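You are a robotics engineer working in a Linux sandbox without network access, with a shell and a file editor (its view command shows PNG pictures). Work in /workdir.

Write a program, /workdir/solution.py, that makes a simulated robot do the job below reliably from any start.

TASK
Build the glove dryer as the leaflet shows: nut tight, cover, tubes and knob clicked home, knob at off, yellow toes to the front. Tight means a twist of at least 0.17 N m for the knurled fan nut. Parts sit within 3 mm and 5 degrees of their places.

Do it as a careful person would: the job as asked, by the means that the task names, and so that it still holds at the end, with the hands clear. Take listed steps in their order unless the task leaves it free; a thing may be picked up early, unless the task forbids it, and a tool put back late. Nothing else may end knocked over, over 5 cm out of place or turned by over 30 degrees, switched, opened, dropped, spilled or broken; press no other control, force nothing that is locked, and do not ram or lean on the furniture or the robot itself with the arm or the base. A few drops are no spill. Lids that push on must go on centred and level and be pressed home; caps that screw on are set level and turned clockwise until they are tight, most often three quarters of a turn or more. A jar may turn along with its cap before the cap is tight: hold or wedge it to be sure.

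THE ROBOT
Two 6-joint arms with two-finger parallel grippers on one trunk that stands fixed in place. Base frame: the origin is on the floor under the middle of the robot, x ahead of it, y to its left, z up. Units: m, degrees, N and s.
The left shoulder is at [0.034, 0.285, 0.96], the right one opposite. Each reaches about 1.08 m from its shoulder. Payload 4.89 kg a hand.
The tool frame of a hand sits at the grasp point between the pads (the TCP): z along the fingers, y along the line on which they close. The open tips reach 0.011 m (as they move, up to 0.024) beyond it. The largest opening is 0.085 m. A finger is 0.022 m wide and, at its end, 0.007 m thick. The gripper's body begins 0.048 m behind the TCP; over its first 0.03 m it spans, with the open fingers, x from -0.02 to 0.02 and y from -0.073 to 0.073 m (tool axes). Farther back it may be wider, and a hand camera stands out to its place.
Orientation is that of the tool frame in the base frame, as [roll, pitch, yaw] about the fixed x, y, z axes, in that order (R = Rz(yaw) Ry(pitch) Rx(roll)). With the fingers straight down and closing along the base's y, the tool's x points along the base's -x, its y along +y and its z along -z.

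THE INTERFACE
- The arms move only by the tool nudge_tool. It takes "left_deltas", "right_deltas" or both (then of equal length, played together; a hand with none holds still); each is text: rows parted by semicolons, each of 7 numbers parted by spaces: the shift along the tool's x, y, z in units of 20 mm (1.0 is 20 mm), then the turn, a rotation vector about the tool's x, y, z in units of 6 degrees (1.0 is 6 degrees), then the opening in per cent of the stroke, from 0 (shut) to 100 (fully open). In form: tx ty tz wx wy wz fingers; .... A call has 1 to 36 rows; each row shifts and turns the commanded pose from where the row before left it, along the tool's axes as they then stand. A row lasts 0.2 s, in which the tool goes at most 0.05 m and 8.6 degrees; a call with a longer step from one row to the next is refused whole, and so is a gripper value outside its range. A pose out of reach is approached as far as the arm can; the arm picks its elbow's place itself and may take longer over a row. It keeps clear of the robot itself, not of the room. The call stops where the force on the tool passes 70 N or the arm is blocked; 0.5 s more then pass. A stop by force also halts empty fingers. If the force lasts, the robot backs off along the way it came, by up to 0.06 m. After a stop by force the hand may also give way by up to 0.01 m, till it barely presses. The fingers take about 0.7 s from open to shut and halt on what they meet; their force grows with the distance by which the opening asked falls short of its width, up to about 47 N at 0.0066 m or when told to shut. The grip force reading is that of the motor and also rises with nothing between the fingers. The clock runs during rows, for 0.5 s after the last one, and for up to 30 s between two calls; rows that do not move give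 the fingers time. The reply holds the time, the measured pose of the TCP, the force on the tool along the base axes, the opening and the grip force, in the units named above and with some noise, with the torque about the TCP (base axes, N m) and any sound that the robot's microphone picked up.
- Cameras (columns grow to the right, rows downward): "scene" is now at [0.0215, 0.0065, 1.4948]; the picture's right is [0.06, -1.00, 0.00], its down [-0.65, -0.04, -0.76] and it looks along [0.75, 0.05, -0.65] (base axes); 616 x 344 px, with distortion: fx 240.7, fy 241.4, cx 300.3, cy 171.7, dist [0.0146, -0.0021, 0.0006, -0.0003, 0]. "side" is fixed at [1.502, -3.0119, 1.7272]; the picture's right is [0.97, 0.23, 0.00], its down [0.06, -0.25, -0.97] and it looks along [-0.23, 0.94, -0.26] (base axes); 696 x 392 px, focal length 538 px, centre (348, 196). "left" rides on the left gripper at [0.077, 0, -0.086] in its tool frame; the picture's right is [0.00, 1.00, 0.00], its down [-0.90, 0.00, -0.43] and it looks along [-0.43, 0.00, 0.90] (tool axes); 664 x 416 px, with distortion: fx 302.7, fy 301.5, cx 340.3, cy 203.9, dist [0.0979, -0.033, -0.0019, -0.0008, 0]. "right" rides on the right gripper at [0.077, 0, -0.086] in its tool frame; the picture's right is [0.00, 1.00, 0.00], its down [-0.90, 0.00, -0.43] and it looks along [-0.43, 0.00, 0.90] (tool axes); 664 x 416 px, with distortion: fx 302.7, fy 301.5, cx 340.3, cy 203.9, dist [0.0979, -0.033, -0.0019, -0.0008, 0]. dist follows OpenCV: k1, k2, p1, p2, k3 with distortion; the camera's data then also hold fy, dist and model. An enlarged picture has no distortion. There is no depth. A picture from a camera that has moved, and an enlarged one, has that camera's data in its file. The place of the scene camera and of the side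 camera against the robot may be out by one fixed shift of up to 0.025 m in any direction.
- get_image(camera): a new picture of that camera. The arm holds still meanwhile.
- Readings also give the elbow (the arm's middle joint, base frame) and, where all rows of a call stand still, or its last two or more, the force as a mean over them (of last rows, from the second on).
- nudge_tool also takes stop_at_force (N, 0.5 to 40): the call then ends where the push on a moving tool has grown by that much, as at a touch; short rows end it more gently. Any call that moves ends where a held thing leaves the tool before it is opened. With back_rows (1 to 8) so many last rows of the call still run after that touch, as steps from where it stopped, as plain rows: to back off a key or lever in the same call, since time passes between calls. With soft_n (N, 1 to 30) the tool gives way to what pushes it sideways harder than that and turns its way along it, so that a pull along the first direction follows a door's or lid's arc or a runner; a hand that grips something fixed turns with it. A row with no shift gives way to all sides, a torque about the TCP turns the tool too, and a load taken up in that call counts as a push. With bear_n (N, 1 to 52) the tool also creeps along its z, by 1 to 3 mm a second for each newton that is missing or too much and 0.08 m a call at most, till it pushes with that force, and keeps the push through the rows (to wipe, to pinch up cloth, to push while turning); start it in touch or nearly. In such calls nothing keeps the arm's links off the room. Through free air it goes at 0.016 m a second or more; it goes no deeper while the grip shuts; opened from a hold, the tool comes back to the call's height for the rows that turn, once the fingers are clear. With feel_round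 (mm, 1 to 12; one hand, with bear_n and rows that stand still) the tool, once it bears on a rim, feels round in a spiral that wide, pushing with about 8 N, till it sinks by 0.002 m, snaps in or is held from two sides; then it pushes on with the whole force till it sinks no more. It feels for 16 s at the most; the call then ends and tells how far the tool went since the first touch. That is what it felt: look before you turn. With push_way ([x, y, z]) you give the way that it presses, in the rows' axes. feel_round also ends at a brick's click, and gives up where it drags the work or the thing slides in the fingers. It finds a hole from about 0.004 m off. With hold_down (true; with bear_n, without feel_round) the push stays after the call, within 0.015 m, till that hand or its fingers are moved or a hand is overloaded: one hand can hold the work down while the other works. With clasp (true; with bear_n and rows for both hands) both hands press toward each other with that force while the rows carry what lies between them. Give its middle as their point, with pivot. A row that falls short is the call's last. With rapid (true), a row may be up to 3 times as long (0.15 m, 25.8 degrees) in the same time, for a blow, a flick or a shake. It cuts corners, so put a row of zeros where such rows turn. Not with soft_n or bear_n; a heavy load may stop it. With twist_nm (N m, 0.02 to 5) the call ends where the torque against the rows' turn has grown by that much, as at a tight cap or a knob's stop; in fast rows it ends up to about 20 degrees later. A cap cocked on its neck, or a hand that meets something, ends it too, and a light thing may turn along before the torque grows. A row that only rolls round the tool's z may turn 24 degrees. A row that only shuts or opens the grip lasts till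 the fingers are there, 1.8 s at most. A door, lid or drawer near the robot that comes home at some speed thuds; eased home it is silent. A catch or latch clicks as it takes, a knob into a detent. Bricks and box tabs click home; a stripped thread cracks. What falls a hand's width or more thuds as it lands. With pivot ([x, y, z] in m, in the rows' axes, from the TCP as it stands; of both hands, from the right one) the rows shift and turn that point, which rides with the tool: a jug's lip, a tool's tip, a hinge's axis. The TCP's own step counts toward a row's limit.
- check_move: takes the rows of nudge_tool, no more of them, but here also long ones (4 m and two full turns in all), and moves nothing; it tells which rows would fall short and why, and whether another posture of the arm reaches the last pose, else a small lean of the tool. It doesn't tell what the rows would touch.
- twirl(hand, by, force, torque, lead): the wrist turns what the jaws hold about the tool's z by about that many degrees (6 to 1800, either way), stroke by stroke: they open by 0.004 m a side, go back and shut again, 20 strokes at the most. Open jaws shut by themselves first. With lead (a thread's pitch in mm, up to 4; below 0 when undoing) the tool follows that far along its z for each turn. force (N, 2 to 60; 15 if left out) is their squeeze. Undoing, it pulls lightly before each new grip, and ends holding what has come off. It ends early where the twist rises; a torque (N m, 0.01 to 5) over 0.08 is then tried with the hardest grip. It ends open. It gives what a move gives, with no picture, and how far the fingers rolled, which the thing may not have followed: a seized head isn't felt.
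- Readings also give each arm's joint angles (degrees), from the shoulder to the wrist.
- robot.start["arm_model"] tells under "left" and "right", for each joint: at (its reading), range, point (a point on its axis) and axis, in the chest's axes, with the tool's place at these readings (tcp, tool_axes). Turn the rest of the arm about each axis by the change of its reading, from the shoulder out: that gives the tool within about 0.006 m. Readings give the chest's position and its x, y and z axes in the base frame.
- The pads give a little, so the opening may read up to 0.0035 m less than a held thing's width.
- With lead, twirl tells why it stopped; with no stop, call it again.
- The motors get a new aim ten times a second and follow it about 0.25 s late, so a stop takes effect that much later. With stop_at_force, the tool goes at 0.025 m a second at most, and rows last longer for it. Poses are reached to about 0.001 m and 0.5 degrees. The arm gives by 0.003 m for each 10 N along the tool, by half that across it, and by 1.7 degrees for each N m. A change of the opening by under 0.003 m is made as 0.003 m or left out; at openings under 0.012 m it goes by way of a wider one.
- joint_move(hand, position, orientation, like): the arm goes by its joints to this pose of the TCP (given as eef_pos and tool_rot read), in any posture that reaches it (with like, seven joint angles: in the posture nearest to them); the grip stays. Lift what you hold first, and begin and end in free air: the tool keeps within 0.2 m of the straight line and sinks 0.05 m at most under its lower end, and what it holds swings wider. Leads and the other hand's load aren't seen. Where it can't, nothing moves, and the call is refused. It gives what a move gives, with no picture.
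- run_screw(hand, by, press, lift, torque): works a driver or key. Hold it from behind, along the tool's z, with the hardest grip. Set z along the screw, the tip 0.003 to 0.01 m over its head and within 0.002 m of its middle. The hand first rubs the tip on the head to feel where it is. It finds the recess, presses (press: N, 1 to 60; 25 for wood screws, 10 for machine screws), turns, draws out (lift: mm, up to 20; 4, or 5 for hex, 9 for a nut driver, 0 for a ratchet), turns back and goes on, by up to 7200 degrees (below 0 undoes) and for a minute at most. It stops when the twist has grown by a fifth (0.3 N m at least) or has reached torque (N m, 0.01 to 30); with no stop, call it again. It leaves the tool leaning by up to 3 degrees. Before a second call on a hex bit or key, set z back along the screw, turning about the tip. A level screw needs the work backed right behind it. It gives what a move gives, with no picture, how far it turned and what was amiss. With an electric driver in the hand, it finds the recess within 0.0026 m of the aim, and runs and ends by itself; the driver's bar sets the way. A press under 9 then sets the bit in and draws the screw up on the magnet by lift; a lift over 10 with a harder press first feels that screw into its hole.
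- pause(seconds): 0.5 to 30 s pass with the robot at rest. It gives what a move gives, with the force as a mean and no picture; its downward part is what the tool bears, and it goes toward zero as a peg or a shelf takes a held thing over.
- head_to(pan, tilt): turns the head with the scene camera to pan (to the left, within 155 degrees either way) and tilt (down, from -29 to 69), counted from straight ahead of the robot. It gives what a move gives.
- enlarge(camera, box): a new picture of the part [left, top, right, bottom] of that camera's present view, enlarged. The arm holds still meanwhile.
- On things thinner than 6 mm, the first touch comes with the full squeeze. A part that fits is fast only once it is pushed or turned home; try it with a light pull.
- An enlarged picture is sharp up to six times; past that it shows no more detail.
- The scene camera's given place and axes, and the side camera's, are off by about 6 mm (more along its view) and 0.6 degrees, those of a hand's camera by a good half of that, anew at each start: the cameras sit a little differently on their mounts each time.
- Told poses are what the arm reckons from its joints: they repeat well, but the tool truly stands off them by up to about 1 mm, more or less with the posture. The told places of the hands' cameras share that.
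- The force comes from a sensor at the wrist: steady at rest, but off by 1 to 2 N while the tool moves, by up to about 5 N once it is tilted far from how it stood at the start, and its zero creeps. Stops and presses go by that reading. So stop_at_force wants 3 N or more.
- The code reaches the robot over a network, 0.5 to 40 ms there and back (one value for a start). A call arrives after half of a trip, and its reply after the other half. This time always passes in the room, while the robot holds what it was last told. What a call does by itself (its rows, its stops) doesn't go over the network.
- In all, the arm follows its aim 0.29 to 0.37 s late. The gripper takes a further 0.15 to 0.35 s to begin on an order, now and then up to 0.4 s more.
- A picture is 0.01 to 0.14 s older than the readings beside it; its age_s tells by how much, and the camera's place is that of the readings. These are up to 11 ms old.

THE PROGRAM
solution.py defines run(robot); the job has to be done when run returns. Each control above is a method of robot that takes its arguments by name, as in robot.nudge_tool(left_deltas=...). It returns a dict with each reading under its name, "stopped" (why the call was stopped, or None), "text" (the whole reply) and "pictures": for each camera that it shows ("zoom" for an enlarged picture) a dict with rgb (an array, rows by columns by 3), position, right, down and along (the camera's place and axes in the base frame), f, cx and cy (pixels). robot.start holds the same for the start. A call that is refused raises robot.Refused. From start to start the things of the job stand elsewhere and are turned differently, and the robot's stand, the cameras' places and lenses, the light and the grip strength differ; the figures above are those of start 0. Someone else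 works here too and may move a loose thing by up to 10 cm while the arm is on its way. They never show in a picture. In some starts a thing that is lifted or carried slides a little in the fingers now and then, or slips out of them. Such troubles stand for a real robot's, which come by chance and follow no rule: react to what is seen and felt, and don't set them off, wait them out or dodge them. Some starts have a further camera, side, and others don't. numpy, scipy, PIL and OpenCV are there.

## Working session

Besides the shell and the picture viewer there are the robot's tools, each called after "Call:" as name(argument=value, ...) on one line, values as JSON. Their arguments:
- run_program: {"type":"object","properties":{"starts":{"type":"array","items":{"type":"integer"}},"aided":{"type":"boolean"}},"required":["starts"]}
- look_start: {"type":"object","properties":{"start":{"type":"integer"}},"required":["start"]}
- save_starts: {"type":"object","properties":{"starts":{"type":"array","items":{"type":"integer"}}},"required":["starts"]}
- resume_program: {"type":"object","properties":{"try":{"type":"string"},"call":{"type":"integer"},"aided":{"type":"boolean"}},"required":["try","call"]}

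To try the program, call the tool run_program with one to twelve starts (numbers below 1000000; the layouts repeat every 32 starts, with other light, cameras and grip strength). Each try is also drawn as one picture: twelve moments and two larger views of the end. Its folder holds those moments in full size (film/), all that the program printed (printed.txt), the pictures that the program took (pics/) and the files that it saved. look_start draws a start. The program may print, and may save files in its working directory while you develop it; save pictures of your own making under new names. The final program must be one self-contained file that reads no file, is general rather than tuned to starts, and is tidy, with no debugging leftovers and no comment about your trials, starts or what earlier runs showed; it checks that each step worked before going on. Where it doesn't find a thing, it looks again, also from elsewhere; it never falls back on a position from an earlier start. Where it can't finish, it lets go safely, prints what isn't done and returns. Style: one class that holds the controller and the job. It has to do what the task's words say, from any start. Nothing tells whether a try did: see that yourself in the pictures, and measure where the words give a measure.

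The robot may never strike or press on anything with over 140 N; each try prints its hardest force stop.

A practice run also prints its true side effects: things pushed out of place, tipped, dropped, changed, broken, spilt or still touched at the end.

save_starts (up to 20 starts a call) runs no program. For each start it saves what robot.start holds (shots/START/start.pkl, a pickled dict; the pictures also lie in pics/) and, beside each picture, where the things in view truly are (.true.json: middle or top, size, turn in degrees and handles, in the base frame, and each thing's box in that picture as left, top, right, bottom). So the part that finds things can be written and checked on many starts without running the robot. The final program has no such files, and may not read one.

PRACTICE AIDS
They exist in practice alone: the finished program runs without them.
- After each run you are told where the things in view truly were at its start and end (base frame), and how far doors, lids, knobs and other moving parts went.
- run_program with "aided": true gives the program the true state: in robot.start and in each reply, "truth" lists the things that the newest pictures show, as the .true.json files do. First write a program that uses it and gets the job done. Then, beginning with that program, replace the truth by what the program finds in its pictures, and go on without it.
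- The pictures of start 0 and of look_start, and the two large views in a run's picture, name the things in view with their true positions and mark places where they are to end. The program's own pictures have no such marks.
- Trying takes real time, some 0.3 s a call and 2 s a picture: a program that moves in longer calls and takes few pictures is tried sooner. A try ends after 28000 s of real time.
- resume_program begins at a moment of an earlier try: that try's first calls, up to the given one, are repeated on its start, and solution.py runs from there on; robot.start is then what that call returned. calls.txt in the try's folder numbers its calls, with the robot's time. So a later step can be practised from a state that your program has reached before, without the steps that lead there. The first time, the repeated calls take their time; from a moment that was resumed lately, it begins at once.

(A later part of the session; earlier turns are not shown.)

```bash
cd /workdir && cat src/c_parts.py
```

```text
# --------------------------------------------------------------------------------------
# The gripper
# --------------------------------------------------------------------------------------

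STROKE, PLAY = 0.085, 0.014
FINGER_BALLS = 12
CAMERA_MOUNT = shift(0.077, 0, -0.086) @ turn("y", -25.5) @ turn("z", 90)


def finger_reach(opening):
    """How far the finger tips reach beyond the tool's point."""
    return np.sqrt(0.0575 ** 2 - (opening / 2 - 0.0055) ** 2) - 0.033


def finger_screens(opening):
    """Triangles, in the tool's frame, behind which the hand's camera sees nothing."""
    half, tip = opening / 2 / MM, finger_reach(opening) / MM
    skins = [block(12, 7.5, tip - 45, tip + 1, "dark", (0, side * (half + 7), 0)) for side in (-1, 1)]
    skins += [block(17, 24, tip - 85, tip - 38, "dark", (0, side * (half + 16), 0)) for side in (-1, 1)]
    return np.concatenate([skin[0] for skin in skins])


def finger_pads(opening):
    """The two pads as the hand's camera sees them, in the tool's frame."""
    half, tip = opening / 2 / MM, finger_reach(opening) / MM - 3.5
    return solid(*(block(10, thickness / 2, tip - 34.1, tip, "dark", (0.65, side * (half + middle), 0))
                   for side in (-1, 1) for middle, thickness in ((0.65, 1.9), (4.3, 5.4))))


@functools.lru_cache(None)
def hand_balls(opening):
    """Balls (x, y, z, radius in the tool's frame) that fill the hand, the finger ends first."""
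    half, tip = opening / 2 / MM, finger_reach(opening) / MM
    pairs = [(x, y) for x in (-1, 1) for y in (-1, 1)]
    ends = [(7.5 * x, y * (half + 3.5), tip - 3.5, 3.8) for x, y in pairs]
    ends += [(4.5 * x, y * (half + 6.5), tip - back, 7.5) for x, y in pairs for back in (13, 28)]
    rest = [(5 * x, y * (half + 6), tip - 44, 11) for x, y in pairs]
    for y in (-1, 1):
        rest += [(0, y * (half + 22), tip - 54, 15), (0, y * (half / 2 + 42), -59, 17), (0, y * 52, -80, 21)]
    rest += [(0, y, -68, 22) for y in (-25, 0, 25)] + [(0, 0, -135, 42), (0, 0, -165, 44), (0, 0, -200, 48)]
    rest += [(26 * np.cos(angle), 26 * np.sin(angle), -100, 14) for angle in np.radians(range(0, 360, 45))]
    rest += [(-46, 6 * y, -91 + 9 * z, 15) for y, z in pairs] + [(85, 0, -90, 24), (55, 0, -105, 18)]
    return np.array(ends + rest) * MM


# --------------------------------------------------------------------------------------
# The dryer's parts. Each has its origin under its axis and stands along z as it is built in.
# The base's front is toward its -y.
# --------------------------------------------------------------------------------------

ALL_ROUND = np.arange(0, 360, 15)
ACROSS_X, ACROSS_Y = (90, 270), (0, 180)
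ON_SIDE, ON_HEAD = turn("y", 90), turn("y", 180)
DECK = 61
FRONT_SPIGOTS, REAR_SPIGOTS = [(-110, -52), (110, -52)], [(-95, 55), (95, 55)]
SHORT, LONG, NUT_HEIGHT = 80, 140, 11


def grips(width, height, depth, yaws, tilts=range(-90, 91, 10), at_y=0, squeeze=0, penalty=0.0):
    """Ways to pinch a part at that height, so deep between the pads, from above or from a side.

    Near the foot a tilted finger is shifted or raised, so that its corner stays off the table.
    """
    found = []
    for yaw, tilt in itertools.product(yaws, tilts):
        slant = np.clip(1.5 * np.sin(np.radians(2 * tilt)), -1, 1)
        shifts = [(0, 0, 0.0)] if height > 15 or not tilt % 90 else [(2, -5, 0.0), (5.5, 0, 1.5)]
        for rise, aside, shallow in shifts:
            pinch = shift(0, at_y * MM, (height + rise * abs(slant)) * MM) @ hand_down(yaw, tilt)
            found.append(Record(pose=pinch @ shift(aside * slant * MM, 0, depth * MM - finger_reach(width * MM)),
                                width=width * MM, opening=min(width * MM + PLAY, STROKE), squeeze=squeeze * MM,
                                penalty=penalty + shallow))
    return found


def flip(height):
    """The turn that stands a part which is so high on its head."""
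    return shift(0, 0, height * MM) @ ON_HEAD


def flipped(holds, height):
    return [Record(**{**vars(grip), "pose": flip(height) @ grip.pose}) for grip in holds]


def from_both_ends(holds, height):
    return holds + flipped(holds, height)


def fitted(grip, mesh):
    """A grip with the hand's shape, and how far the hand draws back to be clear of the part and to view it."""
    grip.balls = hand_balls(grip.opening)
    grip.clear = finger_reach(grip.opening) - apply(inverse(grip.pose), mesh.corners)[:, 2].min() + 5 * MM
    grip.back = max(0.06, grip.clear + 0.02)
    return grip


def clears_part(grip, lumps):
    """Whether the open hand can come up to the grip without touching the part itself."""
    stations = grip.pose @ shift(0, 0, -np.arange(0, 0.05, 0.008))
    return (distance_to(lumps, apply(stations, grip.balls[:, :3])) - grip.balls[:, 3]).min() > 2.5 * MM


def rest_on(mesh, tipped, period, wobble=0):
    """A way to rest on a level top. It looks the same after a turn by period; wobble is its doubt in degrees."""
    corners = apply(tipped, mesh.corners)
    middle = (corners.min(0) + corners.max(0)) / 2 * (lean(tipped) > 1)
    return Record(pose=shift(-middle[0], -middle[1], -corners[:, 2].min()) @ tipped, period=period, wobble=wobble)


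def kind(name, colour, skins, lumps, holds=(), period=0, push=10, presses=(), two_ended=False, tumbles=(), squashed=()):
    """A kind of part. It looks the same after a turn by period (0: it is round), and push (N) seats it.

    A part that has to click home has presses: ways to set the finger tips on its top.
    tumbles are the ways in which it may rest when it is not upright; squashed is a soft part's shape in the fingers.
    """
    mesh = solid(*skins)
    spins = turn("z", np.arange(0, 360, period) if period else ALL_ROUND)
    if two_ended:
        spins = np.concatenate([spins, spins @ shift(0, 0, 2 * mesh.centre[2]) @ turn("x", 180)])
    return Record(name=name, colour=colour, mesh=mesh, lumps=lumps, period=period, spins=spins, push=push, two_ended=two_ended,
                  mesh_in_hand=solid(*squashed) if squashed else mesh,
                  grips=[grip for grip in holds if clears_part(fitted(grip, mesh), lumps)],
                  presses=[fitted(grip, mesh) for grip in presses if lean(grip.pose) > 125],
                  rests=[rest_on(mesh, *way) for way in [(np.eye(4), period), *tumbles]])


def base_kind():
    bends = np.radians([0, 30, 60, 90])
    rim = [(4.5 * (1 - np.cos(bend)), 4.5 * (1 - np.sin(bend))) for bend in bends]
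    rim += [(DECK - height, inset) for height, inset in rim[::-1]]
    skins = [loft([(height, 150 - inset, 100 - inset, 0) for height, inset in rim] + [(DECK, 0)], "green", sides=4),
             loft([(DECK, 23.2), (64, 23.2), (65, 22.2), (65, 0)], "dark"),
             loft([(65, 3), (94, 3), (94, 0)], "metal", sides=12),
             loft([(DECK, 2.5), (71, 2.5), (71, 0)], "metal", (0, -68, 0), 12),
             loft([(DECK, 23, 12, 0), (79, 23, 12, 0), (79, 20.5, 10, 0), (62, 19.5, 9, 0), (62, 0)],
                  "green", (0, 72, 0), 4)]
    lumps = [lump(150, 100, 0, DECK, 4), lump(3, 3, DECK, 94), lump(23, 12, DECK, 79, 1, (0, 72))]
    for x, y in FRONT_SPIGOTS + REAR_SPIGOTS:
        skins.append(loft([(DECK, 14.9), (87, 14.9), (91, 12.8), (91, 11.4), (91, 0)],
                          "green green green grille", (x, y, 0), 24))
        lumps.append(lump(15, 15, DECK, 91, at=(x, y)))
    return kind("base", "green", skins, lumps, period=360)


def ring(outer, inner, height, paint, bevel=0.0, oval=0.0):
    rings = [(0, inner + bevel), (0, outer), (height, outer), (height, inner + bevel)]
    rings += [(height - bevel, inner), (bevel, inner)] * bool(bevel) + rings[:1]
    return loft([(at, radius + oval, radius - oval, 0) for at, radius in rings], paint)


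def tube_kind(name, length):
    holds = grips(36, length - 26, 10, [0]) + grips(36, length - 14, 5, [0], penalty=1.0)
    return kind(name, "plain", [ring(18, 15.1, length, "plain")], [lump(18, 18, 0, length)], holds, push=37,
                presses=grips(26, length + 4, 4, [0]), two_ended=True, tumbles=[(ON_SIDE, 180)])


BASE = base_kind()
FAN = kind("fan", "plain",
           [loft([(0, 3), (0, 21), (18, 21), (18, 16), (18, 8.1), (18, 3), (0, 3)],
                 "plain blades plain blades plain plain")],
           [lump(21, 21, 0, 18)], from_both_ends(grips(42, 6, 4, [0]), 18), tumbles=[(ON_SIDE, 360), (ON_HEAD, 0)])
NUT = kind("fan nut", "yellow",
           [loft([(0, 3), (0, 9), (1, 9), (1, 12), (11, 12), (11, 3), (0, 3)], "brass")],
           [lump(12, 12, 0, 11)], from_both_ends(grips(24.5, 6, 4, [0]), 11), push=6, tumbles=[(ON_SIDE, 180)])
FILTER = kind("filter", "plain", [ring(29, 23.2, 38, "plain pleats")], [lump(29, 29, 0, 38)],
              grips(58, 22, 8, [0], squeeze=54), push=6, two_ended=True, tumbles=[(ON_SIDE, 180)])
COVER = kind("cover", "dark",
             [loft([(0, 0), (0, 33.2), (8, 33.2), (35, 33.2), (43, 33.2), (45, 31.2), (45, 11.3), (61, 11.3), (61, 0)],
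                   "dark dark slots dark dark dark dark dark")],
             [lump(33.2, 33.2, 0, 45), lump(11.5, 11.5, 45, 61)],
             grips(23.6, 53, 4, [0], [-10, 0, 10]) + from_both_ends(grips(66.4, 31, 8, [0], penalty=0.3), 45),
             push=37, presses=grips(0, 65, 4, [0]), tumbles=[(ON_SIDE, 360), (ON_HEAD, 0, 8)])
KNOB_MARK = solid(patch(1.5, 6.5, "red", (0, 7.5, 16.3)))
KNOB = kind("knob", "plain",
            [loft([(0, 3), (0, 16), (16, 14.2), (16, 0)], "plain"), loft([(0, 0), (0, 3)], "dark"), KNOB_MARK.skin],
            [lump(15.5, 15.5, 0, 16)], grips(30, 9, 4, ALL_ROUND) + flipped(grips(31, 7, 4, ALL_ROUND), 16),
            period=360, push=44, presses=grips(0, 20, 4, ALL_ROUND), tumbles=[(turn("y", 93), 360, 3), (ON_HEAD, 0)])
CARTRIDGE = kind("cartridge", "purple", [block(17.5, 7.5, 0, 40, "purple")], [lump(18, 8, 0, 40, 1)],
                 grips(16, 32, 7, ACROSS_Y) + grips(36, 32, 4, ACROSS_X), period=180, push=37, two_ended=True,
                 tumbles=[(ON_SIDE, 180), (turn("x", 90), 180)])
COLLAR = kind("collar", "orange", [ring(24, 15.3, 12, "orange", 1.3)], [lump(24, 24, 0, 12)],
              grips(48, 6.5, 4, [0], squeeze=44.5), push=5, two_ended=True, tumbles=[(ON_SIDE, 180)],
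              squashed=[ring(24, 15.3, 12, "orange", 1.3, oval=1.4)])
SHORT_TUBE, LONG_TUBE = tube_kind("short tube", SHORT), tube_kind("long tube", LONG)
GLOVE = kind("glove nozzle", "blue",
             [loft([(0, 0), (0, 22), (20, 22), (30, 23.6, 16.3, 0), (44, 26.7, 9, 0), (68, 26.7, 7.6, 0),
                    (78, 22, 6.3, 0), (83, 13, 5, 0), (83, 0)], "blue")],
             [lump(22, 22, 0, 28), lump(27, 10, 28, 83)],
             grips(17, 60, 10, ACROSS_Y) + grips(53.5, 58, 8, ACROSS_X, penalty=1.0)
             + grips(44, 14, 5, ALL_ROUND, penalty=1.0), period=180, tumbles=[(turn("x", 100), 360, 8)])
BOOT = kind("boot nozzle", "yellow",
            [loft([(0, 0), (0, 22), (20, 22), (32, 21.5, 23.3, -2), (44, 21, 30.8, -10.7), (54, 19.5, 35, -17),
                   (58.5, 16.6, 32.6, -17), (60, 14, 30, -17), (60, 0, 0, -17)], "yellow")]
            + [patch(9, 1.3, "stripe", (0, y, 60.1)) for y in range(2, -39, -8)],
            [lump(22, 22, 0, 38), lump(21, 35, 38, 60, at=(0, -16))],
            grips(43, 35, 9, ACROSS_X) + grips(41, 52, 6, ACROSS_X, at_y=-17, penalty=1.0)
            + grips(70, 52, 6, ACROSS_Y, at_y=-17, penalty=2.0)
            + grips(44, 16, 5, ALL_ROUND, penalty=1.0) + flipped(grips(44, 50, 6, ACROSS_X + ACROSS_Y), 60),
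            period=360, tumbles=[(ON_SIDE, 360, 8), (turn("y", -90), 360, 8), (ON_HEAD, 360, 3)])


def site(part_kind, x, y, seat, entry):
    """A part's place on the base: its foot rests at the height seat and first meets its mate at entry.

    A filled place is fast once its part has clicked or is screwed on, and checked once its views
    have shown the part to sit right; mends counts how often the part was pushed or turned for that.
    """
    return Record(kind=part_kind, pose=shift(x * MM, y * MM, seat * MM), travel=(entry - seat) * MM,
                  filled=False, fast=False, checked=False, views=[], close_up=None, mends=0)


def leaflet_steps():
    """The places to fill, step by step as the leaflet orders them."""
    return [[site(FAN, 0, 0, 65, 94)],
            [site(NUT, 0, 0, 83, 94)],
            [site(FILTER, 0, 0, DECK, 94)],
            [site(COVER, 0, 0, DECK, 99)],
            [site(KNOB, 0, -68, DECK, 71), site(CARTRIDGE, 0, 72, DECK, 79)],
            [site(COLLAR, x, y, DECK, 91) for x, y in FRONT_SPIGOTS + REAR_SPIGOTS],
            [site(SHORT_TUBE, x, y, 73, 91) for x, y in FRONT_SPIGOTS]
            + [site(LONG_TUBE, x, y, 73, 91) for x, y in REAR_SPIGOTS],
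            [site(GLOVE, x, y, 53 + SHORT, 73 + SHORT) for x, y in FRONT_SPIGOTS]
            + [site(BOOT, x, y, 53 + LONG, 73 + LONG) for x, y in REAR_SPIGOTS]]
```

```bash
cd /workdir && cat dev/hook.py dev/mk.sh dev/sum.sh dev/ed.py
```

```text
# ===== development hook (not part of the final program) =====
import builtins, glob, os, pickle, sys, time, traceback
np.set_printoptions(suppress=True,linewidth=200,precision=4)
_log=open('log.txt','a',buffering=1); os.makedirs('v',exist_ok=True)
_S=Record(n=0,calls=0,job=None,truth=None,depth=0,last=None,tf=None)
MAX_SWEEPS=7; RESUME=None; DROPS={}; STOP_AFTER=None
def log(*a): builtins.print('  '*_S.depth+' '.join(str(x) for x in a),file=_log)
def print(*a): log('PRINT',*a); builtins.print('t=%.0f'%(_S.job.readings['t'] if _S.job else 0),*a)
_NAMES={'glove dryer base':'base','knurled fan nut':'fan nut','air filter':'filter','fan cover':'cover','timer knob':'knob','scent cartridge':'cartridge','seal collar':'collar','short air tube':'short tube','long air tube':'long tube'}
def _vs(kind,pose):
    if not _S.truth: return ''
    c=apply(pose,[kind.mesh.centre])[0]; m=[t for t in _S.truth if _NAMES.get(t['name'],t['name'])==kind.name and 'centre' in t]
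    if not m: return 'truth-'
    t=min(m,key=lambda t:norm(c-t['centre'])); d=(c-t['centre'])*1e3
    return 'truth-' if norm(d)>70 else 'est-true %s yaw %.1f'%(d.round(1),wrap(heading(pose[:3,0])-t.get('yaw',0),kind.period or 1e-3))
def _fmt(x):
    if isinstance(x,np.ndarray) and x.shape==(4,4): return '<%.4f %.4f %.4f l%.0f h%.0f>'%(*x[:3,3],lean(x),heading(x[:3,0]))
    if isinstance(x,Record):
        if hasattr(x,'grip') and hasattr(x,'end'): return 'MOVE(%s %s %s tool%s w%.0f -> %s tool%s cost %.1f %s)'%(x.part.kind.name,x.hand,_fmt(x.start),_fmt(x.start@x.grip.pose),x.grip.width*1e3,_fmt(x.end),_fmt(x.end@x.grip.pose),x.cost,'site' if x.place else 'table')
        if hasattr(x,'support'): return 'fit(sup %.2f match %.2f seen %d vals %s%s)'%(x.support,getattr(x,'match',0),x.seen,(x.values[:7]*[1e3,1e3,1e3,1,1,1,100]).round(1),' beside %.1f above %.1f lean %.1f turned %.1f'%(x.beside*1e3,x.above*1e3,x.leans,x.turned) if hasattr(x,'beside') else '')
        if hasattr(x,'kind'): return '[%s %s]'%(x.kind.name,_fmt(x.pose))
        if hasattr(x,'pyramid'): return 'view%d'%x.n
        if hasattr(x,'vias'): return 'route(room %.0f cost %.2f %s)'%(x.room*1e3,x.cost,' '.join(map(_fmt,x.vias)))
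        return getattr(x,'name','R')
    if isinstance(x,(list,tuple)): return '[%s]'%' '.join(map(_fmt,x)) if len(x)<4 else '[%d]'%len(x)
    if isinstance(x,float): return '%.4g'%x
    return '.' if isinstance(x,np.ndarray) else str(x)
_make_view=make_view
def make_view(picture,hand,tool,opening):
    v=_make_view(picture,hand,tool,opening); v.n=_S.n; _S.n+=1; j=_S.job
    p={k:picture[k] for k in ('position','right','down','along','f','cx','cy')}
    p.update(jpg=cv2.imencode('.jpg',np.ascontiguousarray(picture['rgb']),[cv2.IMWRITE_JPEG_QUALITY,97,cv2.IMWRITE_JPEG_SAMPLING_FACTOR,cv2.IMWRITE_JPEG_SAMPLING_FACTOR_444])[1],hand=hand,tool=tool,width=opening,truth=_S.truth,mounts=j.mounts,base=j.base,filled=[p.filled for p in j.places],call=_S.calls,
             load=j.load and (j.load.kind.name,j.load.pose),parts=[(q.kind.name,q.pose) for q in j.parts])
    pickle.dump(p,open('v/%03d.pkl'%v.n,'wb')); return v
_call=GloveDryer.call
def call(self,control,**k):
    t=self.readings['t']; _S.calls+=1
    try: r=_call(self,control,**k)
    except Exception as e: log('#%d'%_S.calls,control,'RAISED',repr(e)[:300]); raise
    if r.get('truth'): _S.truth=r['truth']
    if control=='enlarge': return r
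    hs=[h for h in HANDS if h+'_deltas' in k or k.get('hand')==h]; o={a:(round(b,1) if isinstance(b,float) else b) for a,b in k.items() if not a.endswith('deltas') and a not in('hand','push_way')}
    heard=[l for l in r['text'].splitlines() if l.startswith('heard')]
    log('#%d t%.0f'%(_S.calls,r['t']),'' if control=='nudge_tool' else control,' '.join('%s%s %s w%.1f/%.1f g%.0f F%s'%(h[0].upper(),k.get(h+'_deltas','').count(';')+1,_fmt(self.tool(h)),self.width(h)*1e3,self.opening[h]*1e3,r[h+'_grasp_force'],np.round(r[h+'_contact_force']).astype(int)) for h in hs),o or '',('STOP '+r['stopped'][:150]) if r['stopped'] else '',*heard)
    return r
GloveDryer.call=call
def _dump(j):
    if _S.last is not j.table: _S.tf=os.path.abspath('v/table%04d.pkl'%_S.calls); pickle.dump(j.table,open(_S.tf,'wb')); _S.last=j.table
    pickle.dump(dict(base=j.base,tablefile=os.path.basename(_S.tf),flags=[(p.filled,p.fast,p.checked) for p in j.places],filled=[p.filled for p in j.places],parts=[(q.kind.name,q.pose) for q in j.parts],extra=[(q.wobble,q.lift) for q in j.parts],mounts=j.mounts,aim=j.aim,opening=j.opening,sweeps=j.sweeps,n=_S.n),open('v/state%04d.pkl'%_S.calls,'wb'))
def _wrap(owner,name,enter=True,skip=0):
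    f=getattr(owner,name,None) if owner else globals().get(name)
    if not f: return
    def g(*a,**k):
        d=name+'('+', '.join(map(_fmt,a[skip:]))+')'; t=time.process_time()
        if name=='next_move':
            _dump(a[0])
            if STOP_AFTER is not None and sum(p.checked for p in a[0].places)>=STOP_AFTER: raise Stuck('DEV: stop')
        if enter: log(d); _S.depth+=1
        try: r=f(*a,**k)
        finally:
            if enter: _S.depth-=1
        dt=time.process_time()-t
        if not enter: log(d,'=',_fmt(r),'cpu %.1f'%dt if dt>1 else '')
        if name=='look_at_part': log('  now',_fmt(a[2]),_vs(a[2].kind,a[2].pose))
        if name=='find_in_hand': log('  ',_fmt(r.pose),'moved',(untwist(inverse(a[1])@r.pose)*[1e3,1e3,1e3,1,1,1]).round(1),_vs(a[0],r.pose))
        if name=='trim_to_mark': log('  MARK',a[1].n,'%.1f'%wrap(heading(r[:3,0])-heading(a[0][:3,0])),_vs(KNOB,r))
        if name=='find_at_place': log('  AT',a[0].kind.name,[v.n for v in a[2]],_vs(a[0].kind,r.pose))
        if name=='calibrate': log('  mounts',[(untwist(m)*[1e3,1e3,1e3,1,1,1]).round(1) for m in r[1].values()])
        if name=='take_stock' and a[0].base is not None:
            j=a[0]; log('base',_fmt(j.base),_vs(BASE,j.base),'parts',len(j.parts),'of',len(j.open_places())); [log('  ',_fmt(p),'%.2f'%getattr(p,'score',0),_vs(p.kind,p.pose)) for p in j.parts]
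        return r
    if owner: setattr(owner,name,g)
    else: globals()[name]=g
for _n in 'survey take_stock park pick bring_over let_go set_down install insert tighten press_home adjust secure free_hands look_at_part withdraw'.split(): _wrap(GloveDryer,_n,True,1)
_wrap(GloveDryer,'next_move',False,1)
for _n in 'find_in_hand find_at_place plan_route calibrate trim_to_mark'.split(): _wrap(None,_n,False,9)
_locate=locate
def locate(*a,**k):
    r=_locate(*a,**k); n=sys._getframe(1).f_code.co_name
    if n in('look_at_part','refit_base'): log('see' if n[0]=='l' else 'base',_fmt(a[2]),_fmt(r),_vs(BASE,r.pose) if n[0]=='r' else '')
    return r
_best_fit=best_fit
def best_fit(*a,**k):
    r=_best_fit(*a,**k)
    if sys._getframe(1).f_code.co_name=='look_at_part': log('see',_fmt(a[2]),_fmt(r))
    return r
_sweep=GloveDryer.sweep
def sweep(self):
    if self.sweeps>=MAX_SWEEPS: raise Stuck('DEV: enough sweeps')
    return _sweep(self)
GloveDryer.sweep=sweep
_insert=GloveDryer.insert
def insert(self,place,goal):
    r=_insert(self,place,goal); log('SEAT',place.kind.name,r,'miss',((self.tool(self.load.hand)-goal)[:3,3]*1e3).round(1),'tilt %.0f'%(180-lean(goal)),'fast',place.fast); return r
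GloveDryer.insert=insert
_bring=GloveDryer.bring_over
def bring_over(self,end,height):
    n=self.load.kind.name
    if DROPS.get(n):
        share=DROPS[n].pop(0)
        if share:
            hand=self.load.hand; goal=end@inverse(self.load.pose); goal=raised(hand,goal,goal[2,3]+height)
            rt=plan_route(self.scene(),hand,self.aim[hand],goal,self.opening[hand],outer_points(self.load.kind,self.load.pose)); vs=rt.vias or [self.aim[hand],goal]
            self.move({hand:vs[0]}); self.move({hand:blend(hand,vs[0],vs[1],np.array([share]))[0]}); log('DEV DROP',n); self.set_fingers(hand,self.width(hand)+.006); self.mind_load()
    return _bring(self,end,height)
GloveDryer.bring_over=bring_over
def _resume(j,robot):
    run,c=RESUME; d=pickle.load(open('/workdir/runs/%s/v/state%04d.pkl'%(run,c),'rb')); K={p.kind.name:p.kind for p in j.places}
    j.table=pickle.load(open('/workdir/runs/%s/v/%s'%(run,d['tablefile']),'rb')); j.base,j.mounts,j.aim,j.opening,j.sweeps=(d[k] for k in('base','mounts','aim','opening','sweeps'))
    for p,f in zip(j.places,d['flags']): p.filled,p.fast,p.checked=f
    j.set_filled(j.places[0],j.places[0].filled); j.parts=[loose(K[n],p,*e) for (n,p),e in zip(d['parts'],d['extra'])]; j.up_to_date=True; _S.calls=c; _S.n=d['n']
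    robot.start['pictures']={h:{'rgb':np.zeros((416,664,3))} for h in HANDS}
def run(robot):
    j=_S.job=GloveDryer(robot); _S.truth=robot.start.get('truth'); t=time.time()
    try:
        if RESUME: _resume(j,robot)
        j.build()
    except Exception: log(traceback.format_exc()); builtins.print(traceback.format_exc()[-600:])
    import resource
    log('END t %.0f calls %d views %d cpu %.0f real %.0f MB %.0f'%(j.readings['t'],_S.calls,_S.n,time.process_time(),time.time()-t,resource.getrusage(0).ru_maxrss/1024))
#!/bin/bash
# mk.sh       -> solution.py with the logging hook;   mk.sh final -> the plain program
cd /workdir; if [ "$1" = final ]; then cat src/[a-f]_*.py > solution.py; else cat src/[a-f]_*.py dev/hook.py $1 > solution.py; fi
python3 -m py_compile solution.py && wc -l solution.py
#!/bin/bash
# sum.sh RUN : one-glance summary of each start of a run
for d in /workdir/runs/$1_start*; do echo "== ${d##*start} $(grep -h '^END' $d/log.txt | cut -d' ' -f2-) moves $(grep -c '^next_move' $d/log.txt) seatfail $(grep -c 'SEAT.*False miss' $d/log.txt) adjust $(grep -c '^ *adjust(' $d/log.txt) presshome $(grep -c '^ *press_home(' $d/log.txt) feel $(grep -c feel_round $d/log.txt) thud $(grep -c 'heard.*thud' $d/log.txt)"; done
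import re
def sub(f,a,b,n=1):
    s=open(f).read(); assert s.count(a)>=1,(f,a); assert n==0 or s.count(a)==n,(f,a,s.count(a)); open(f,'w').write(s.replace(a,b))
def between(f,a,b,new):
    s=open(f).read(); i=s.index(a); j=s.index(b,i+1); open(f,'w').write(s[:i]+new+s[j:])
A,Bm,C,D,P,J=['/workdir/src/%s.py'%x for x in('a_geom','b_mesh','c_parts','d_find','e_plan','f_job')]
```

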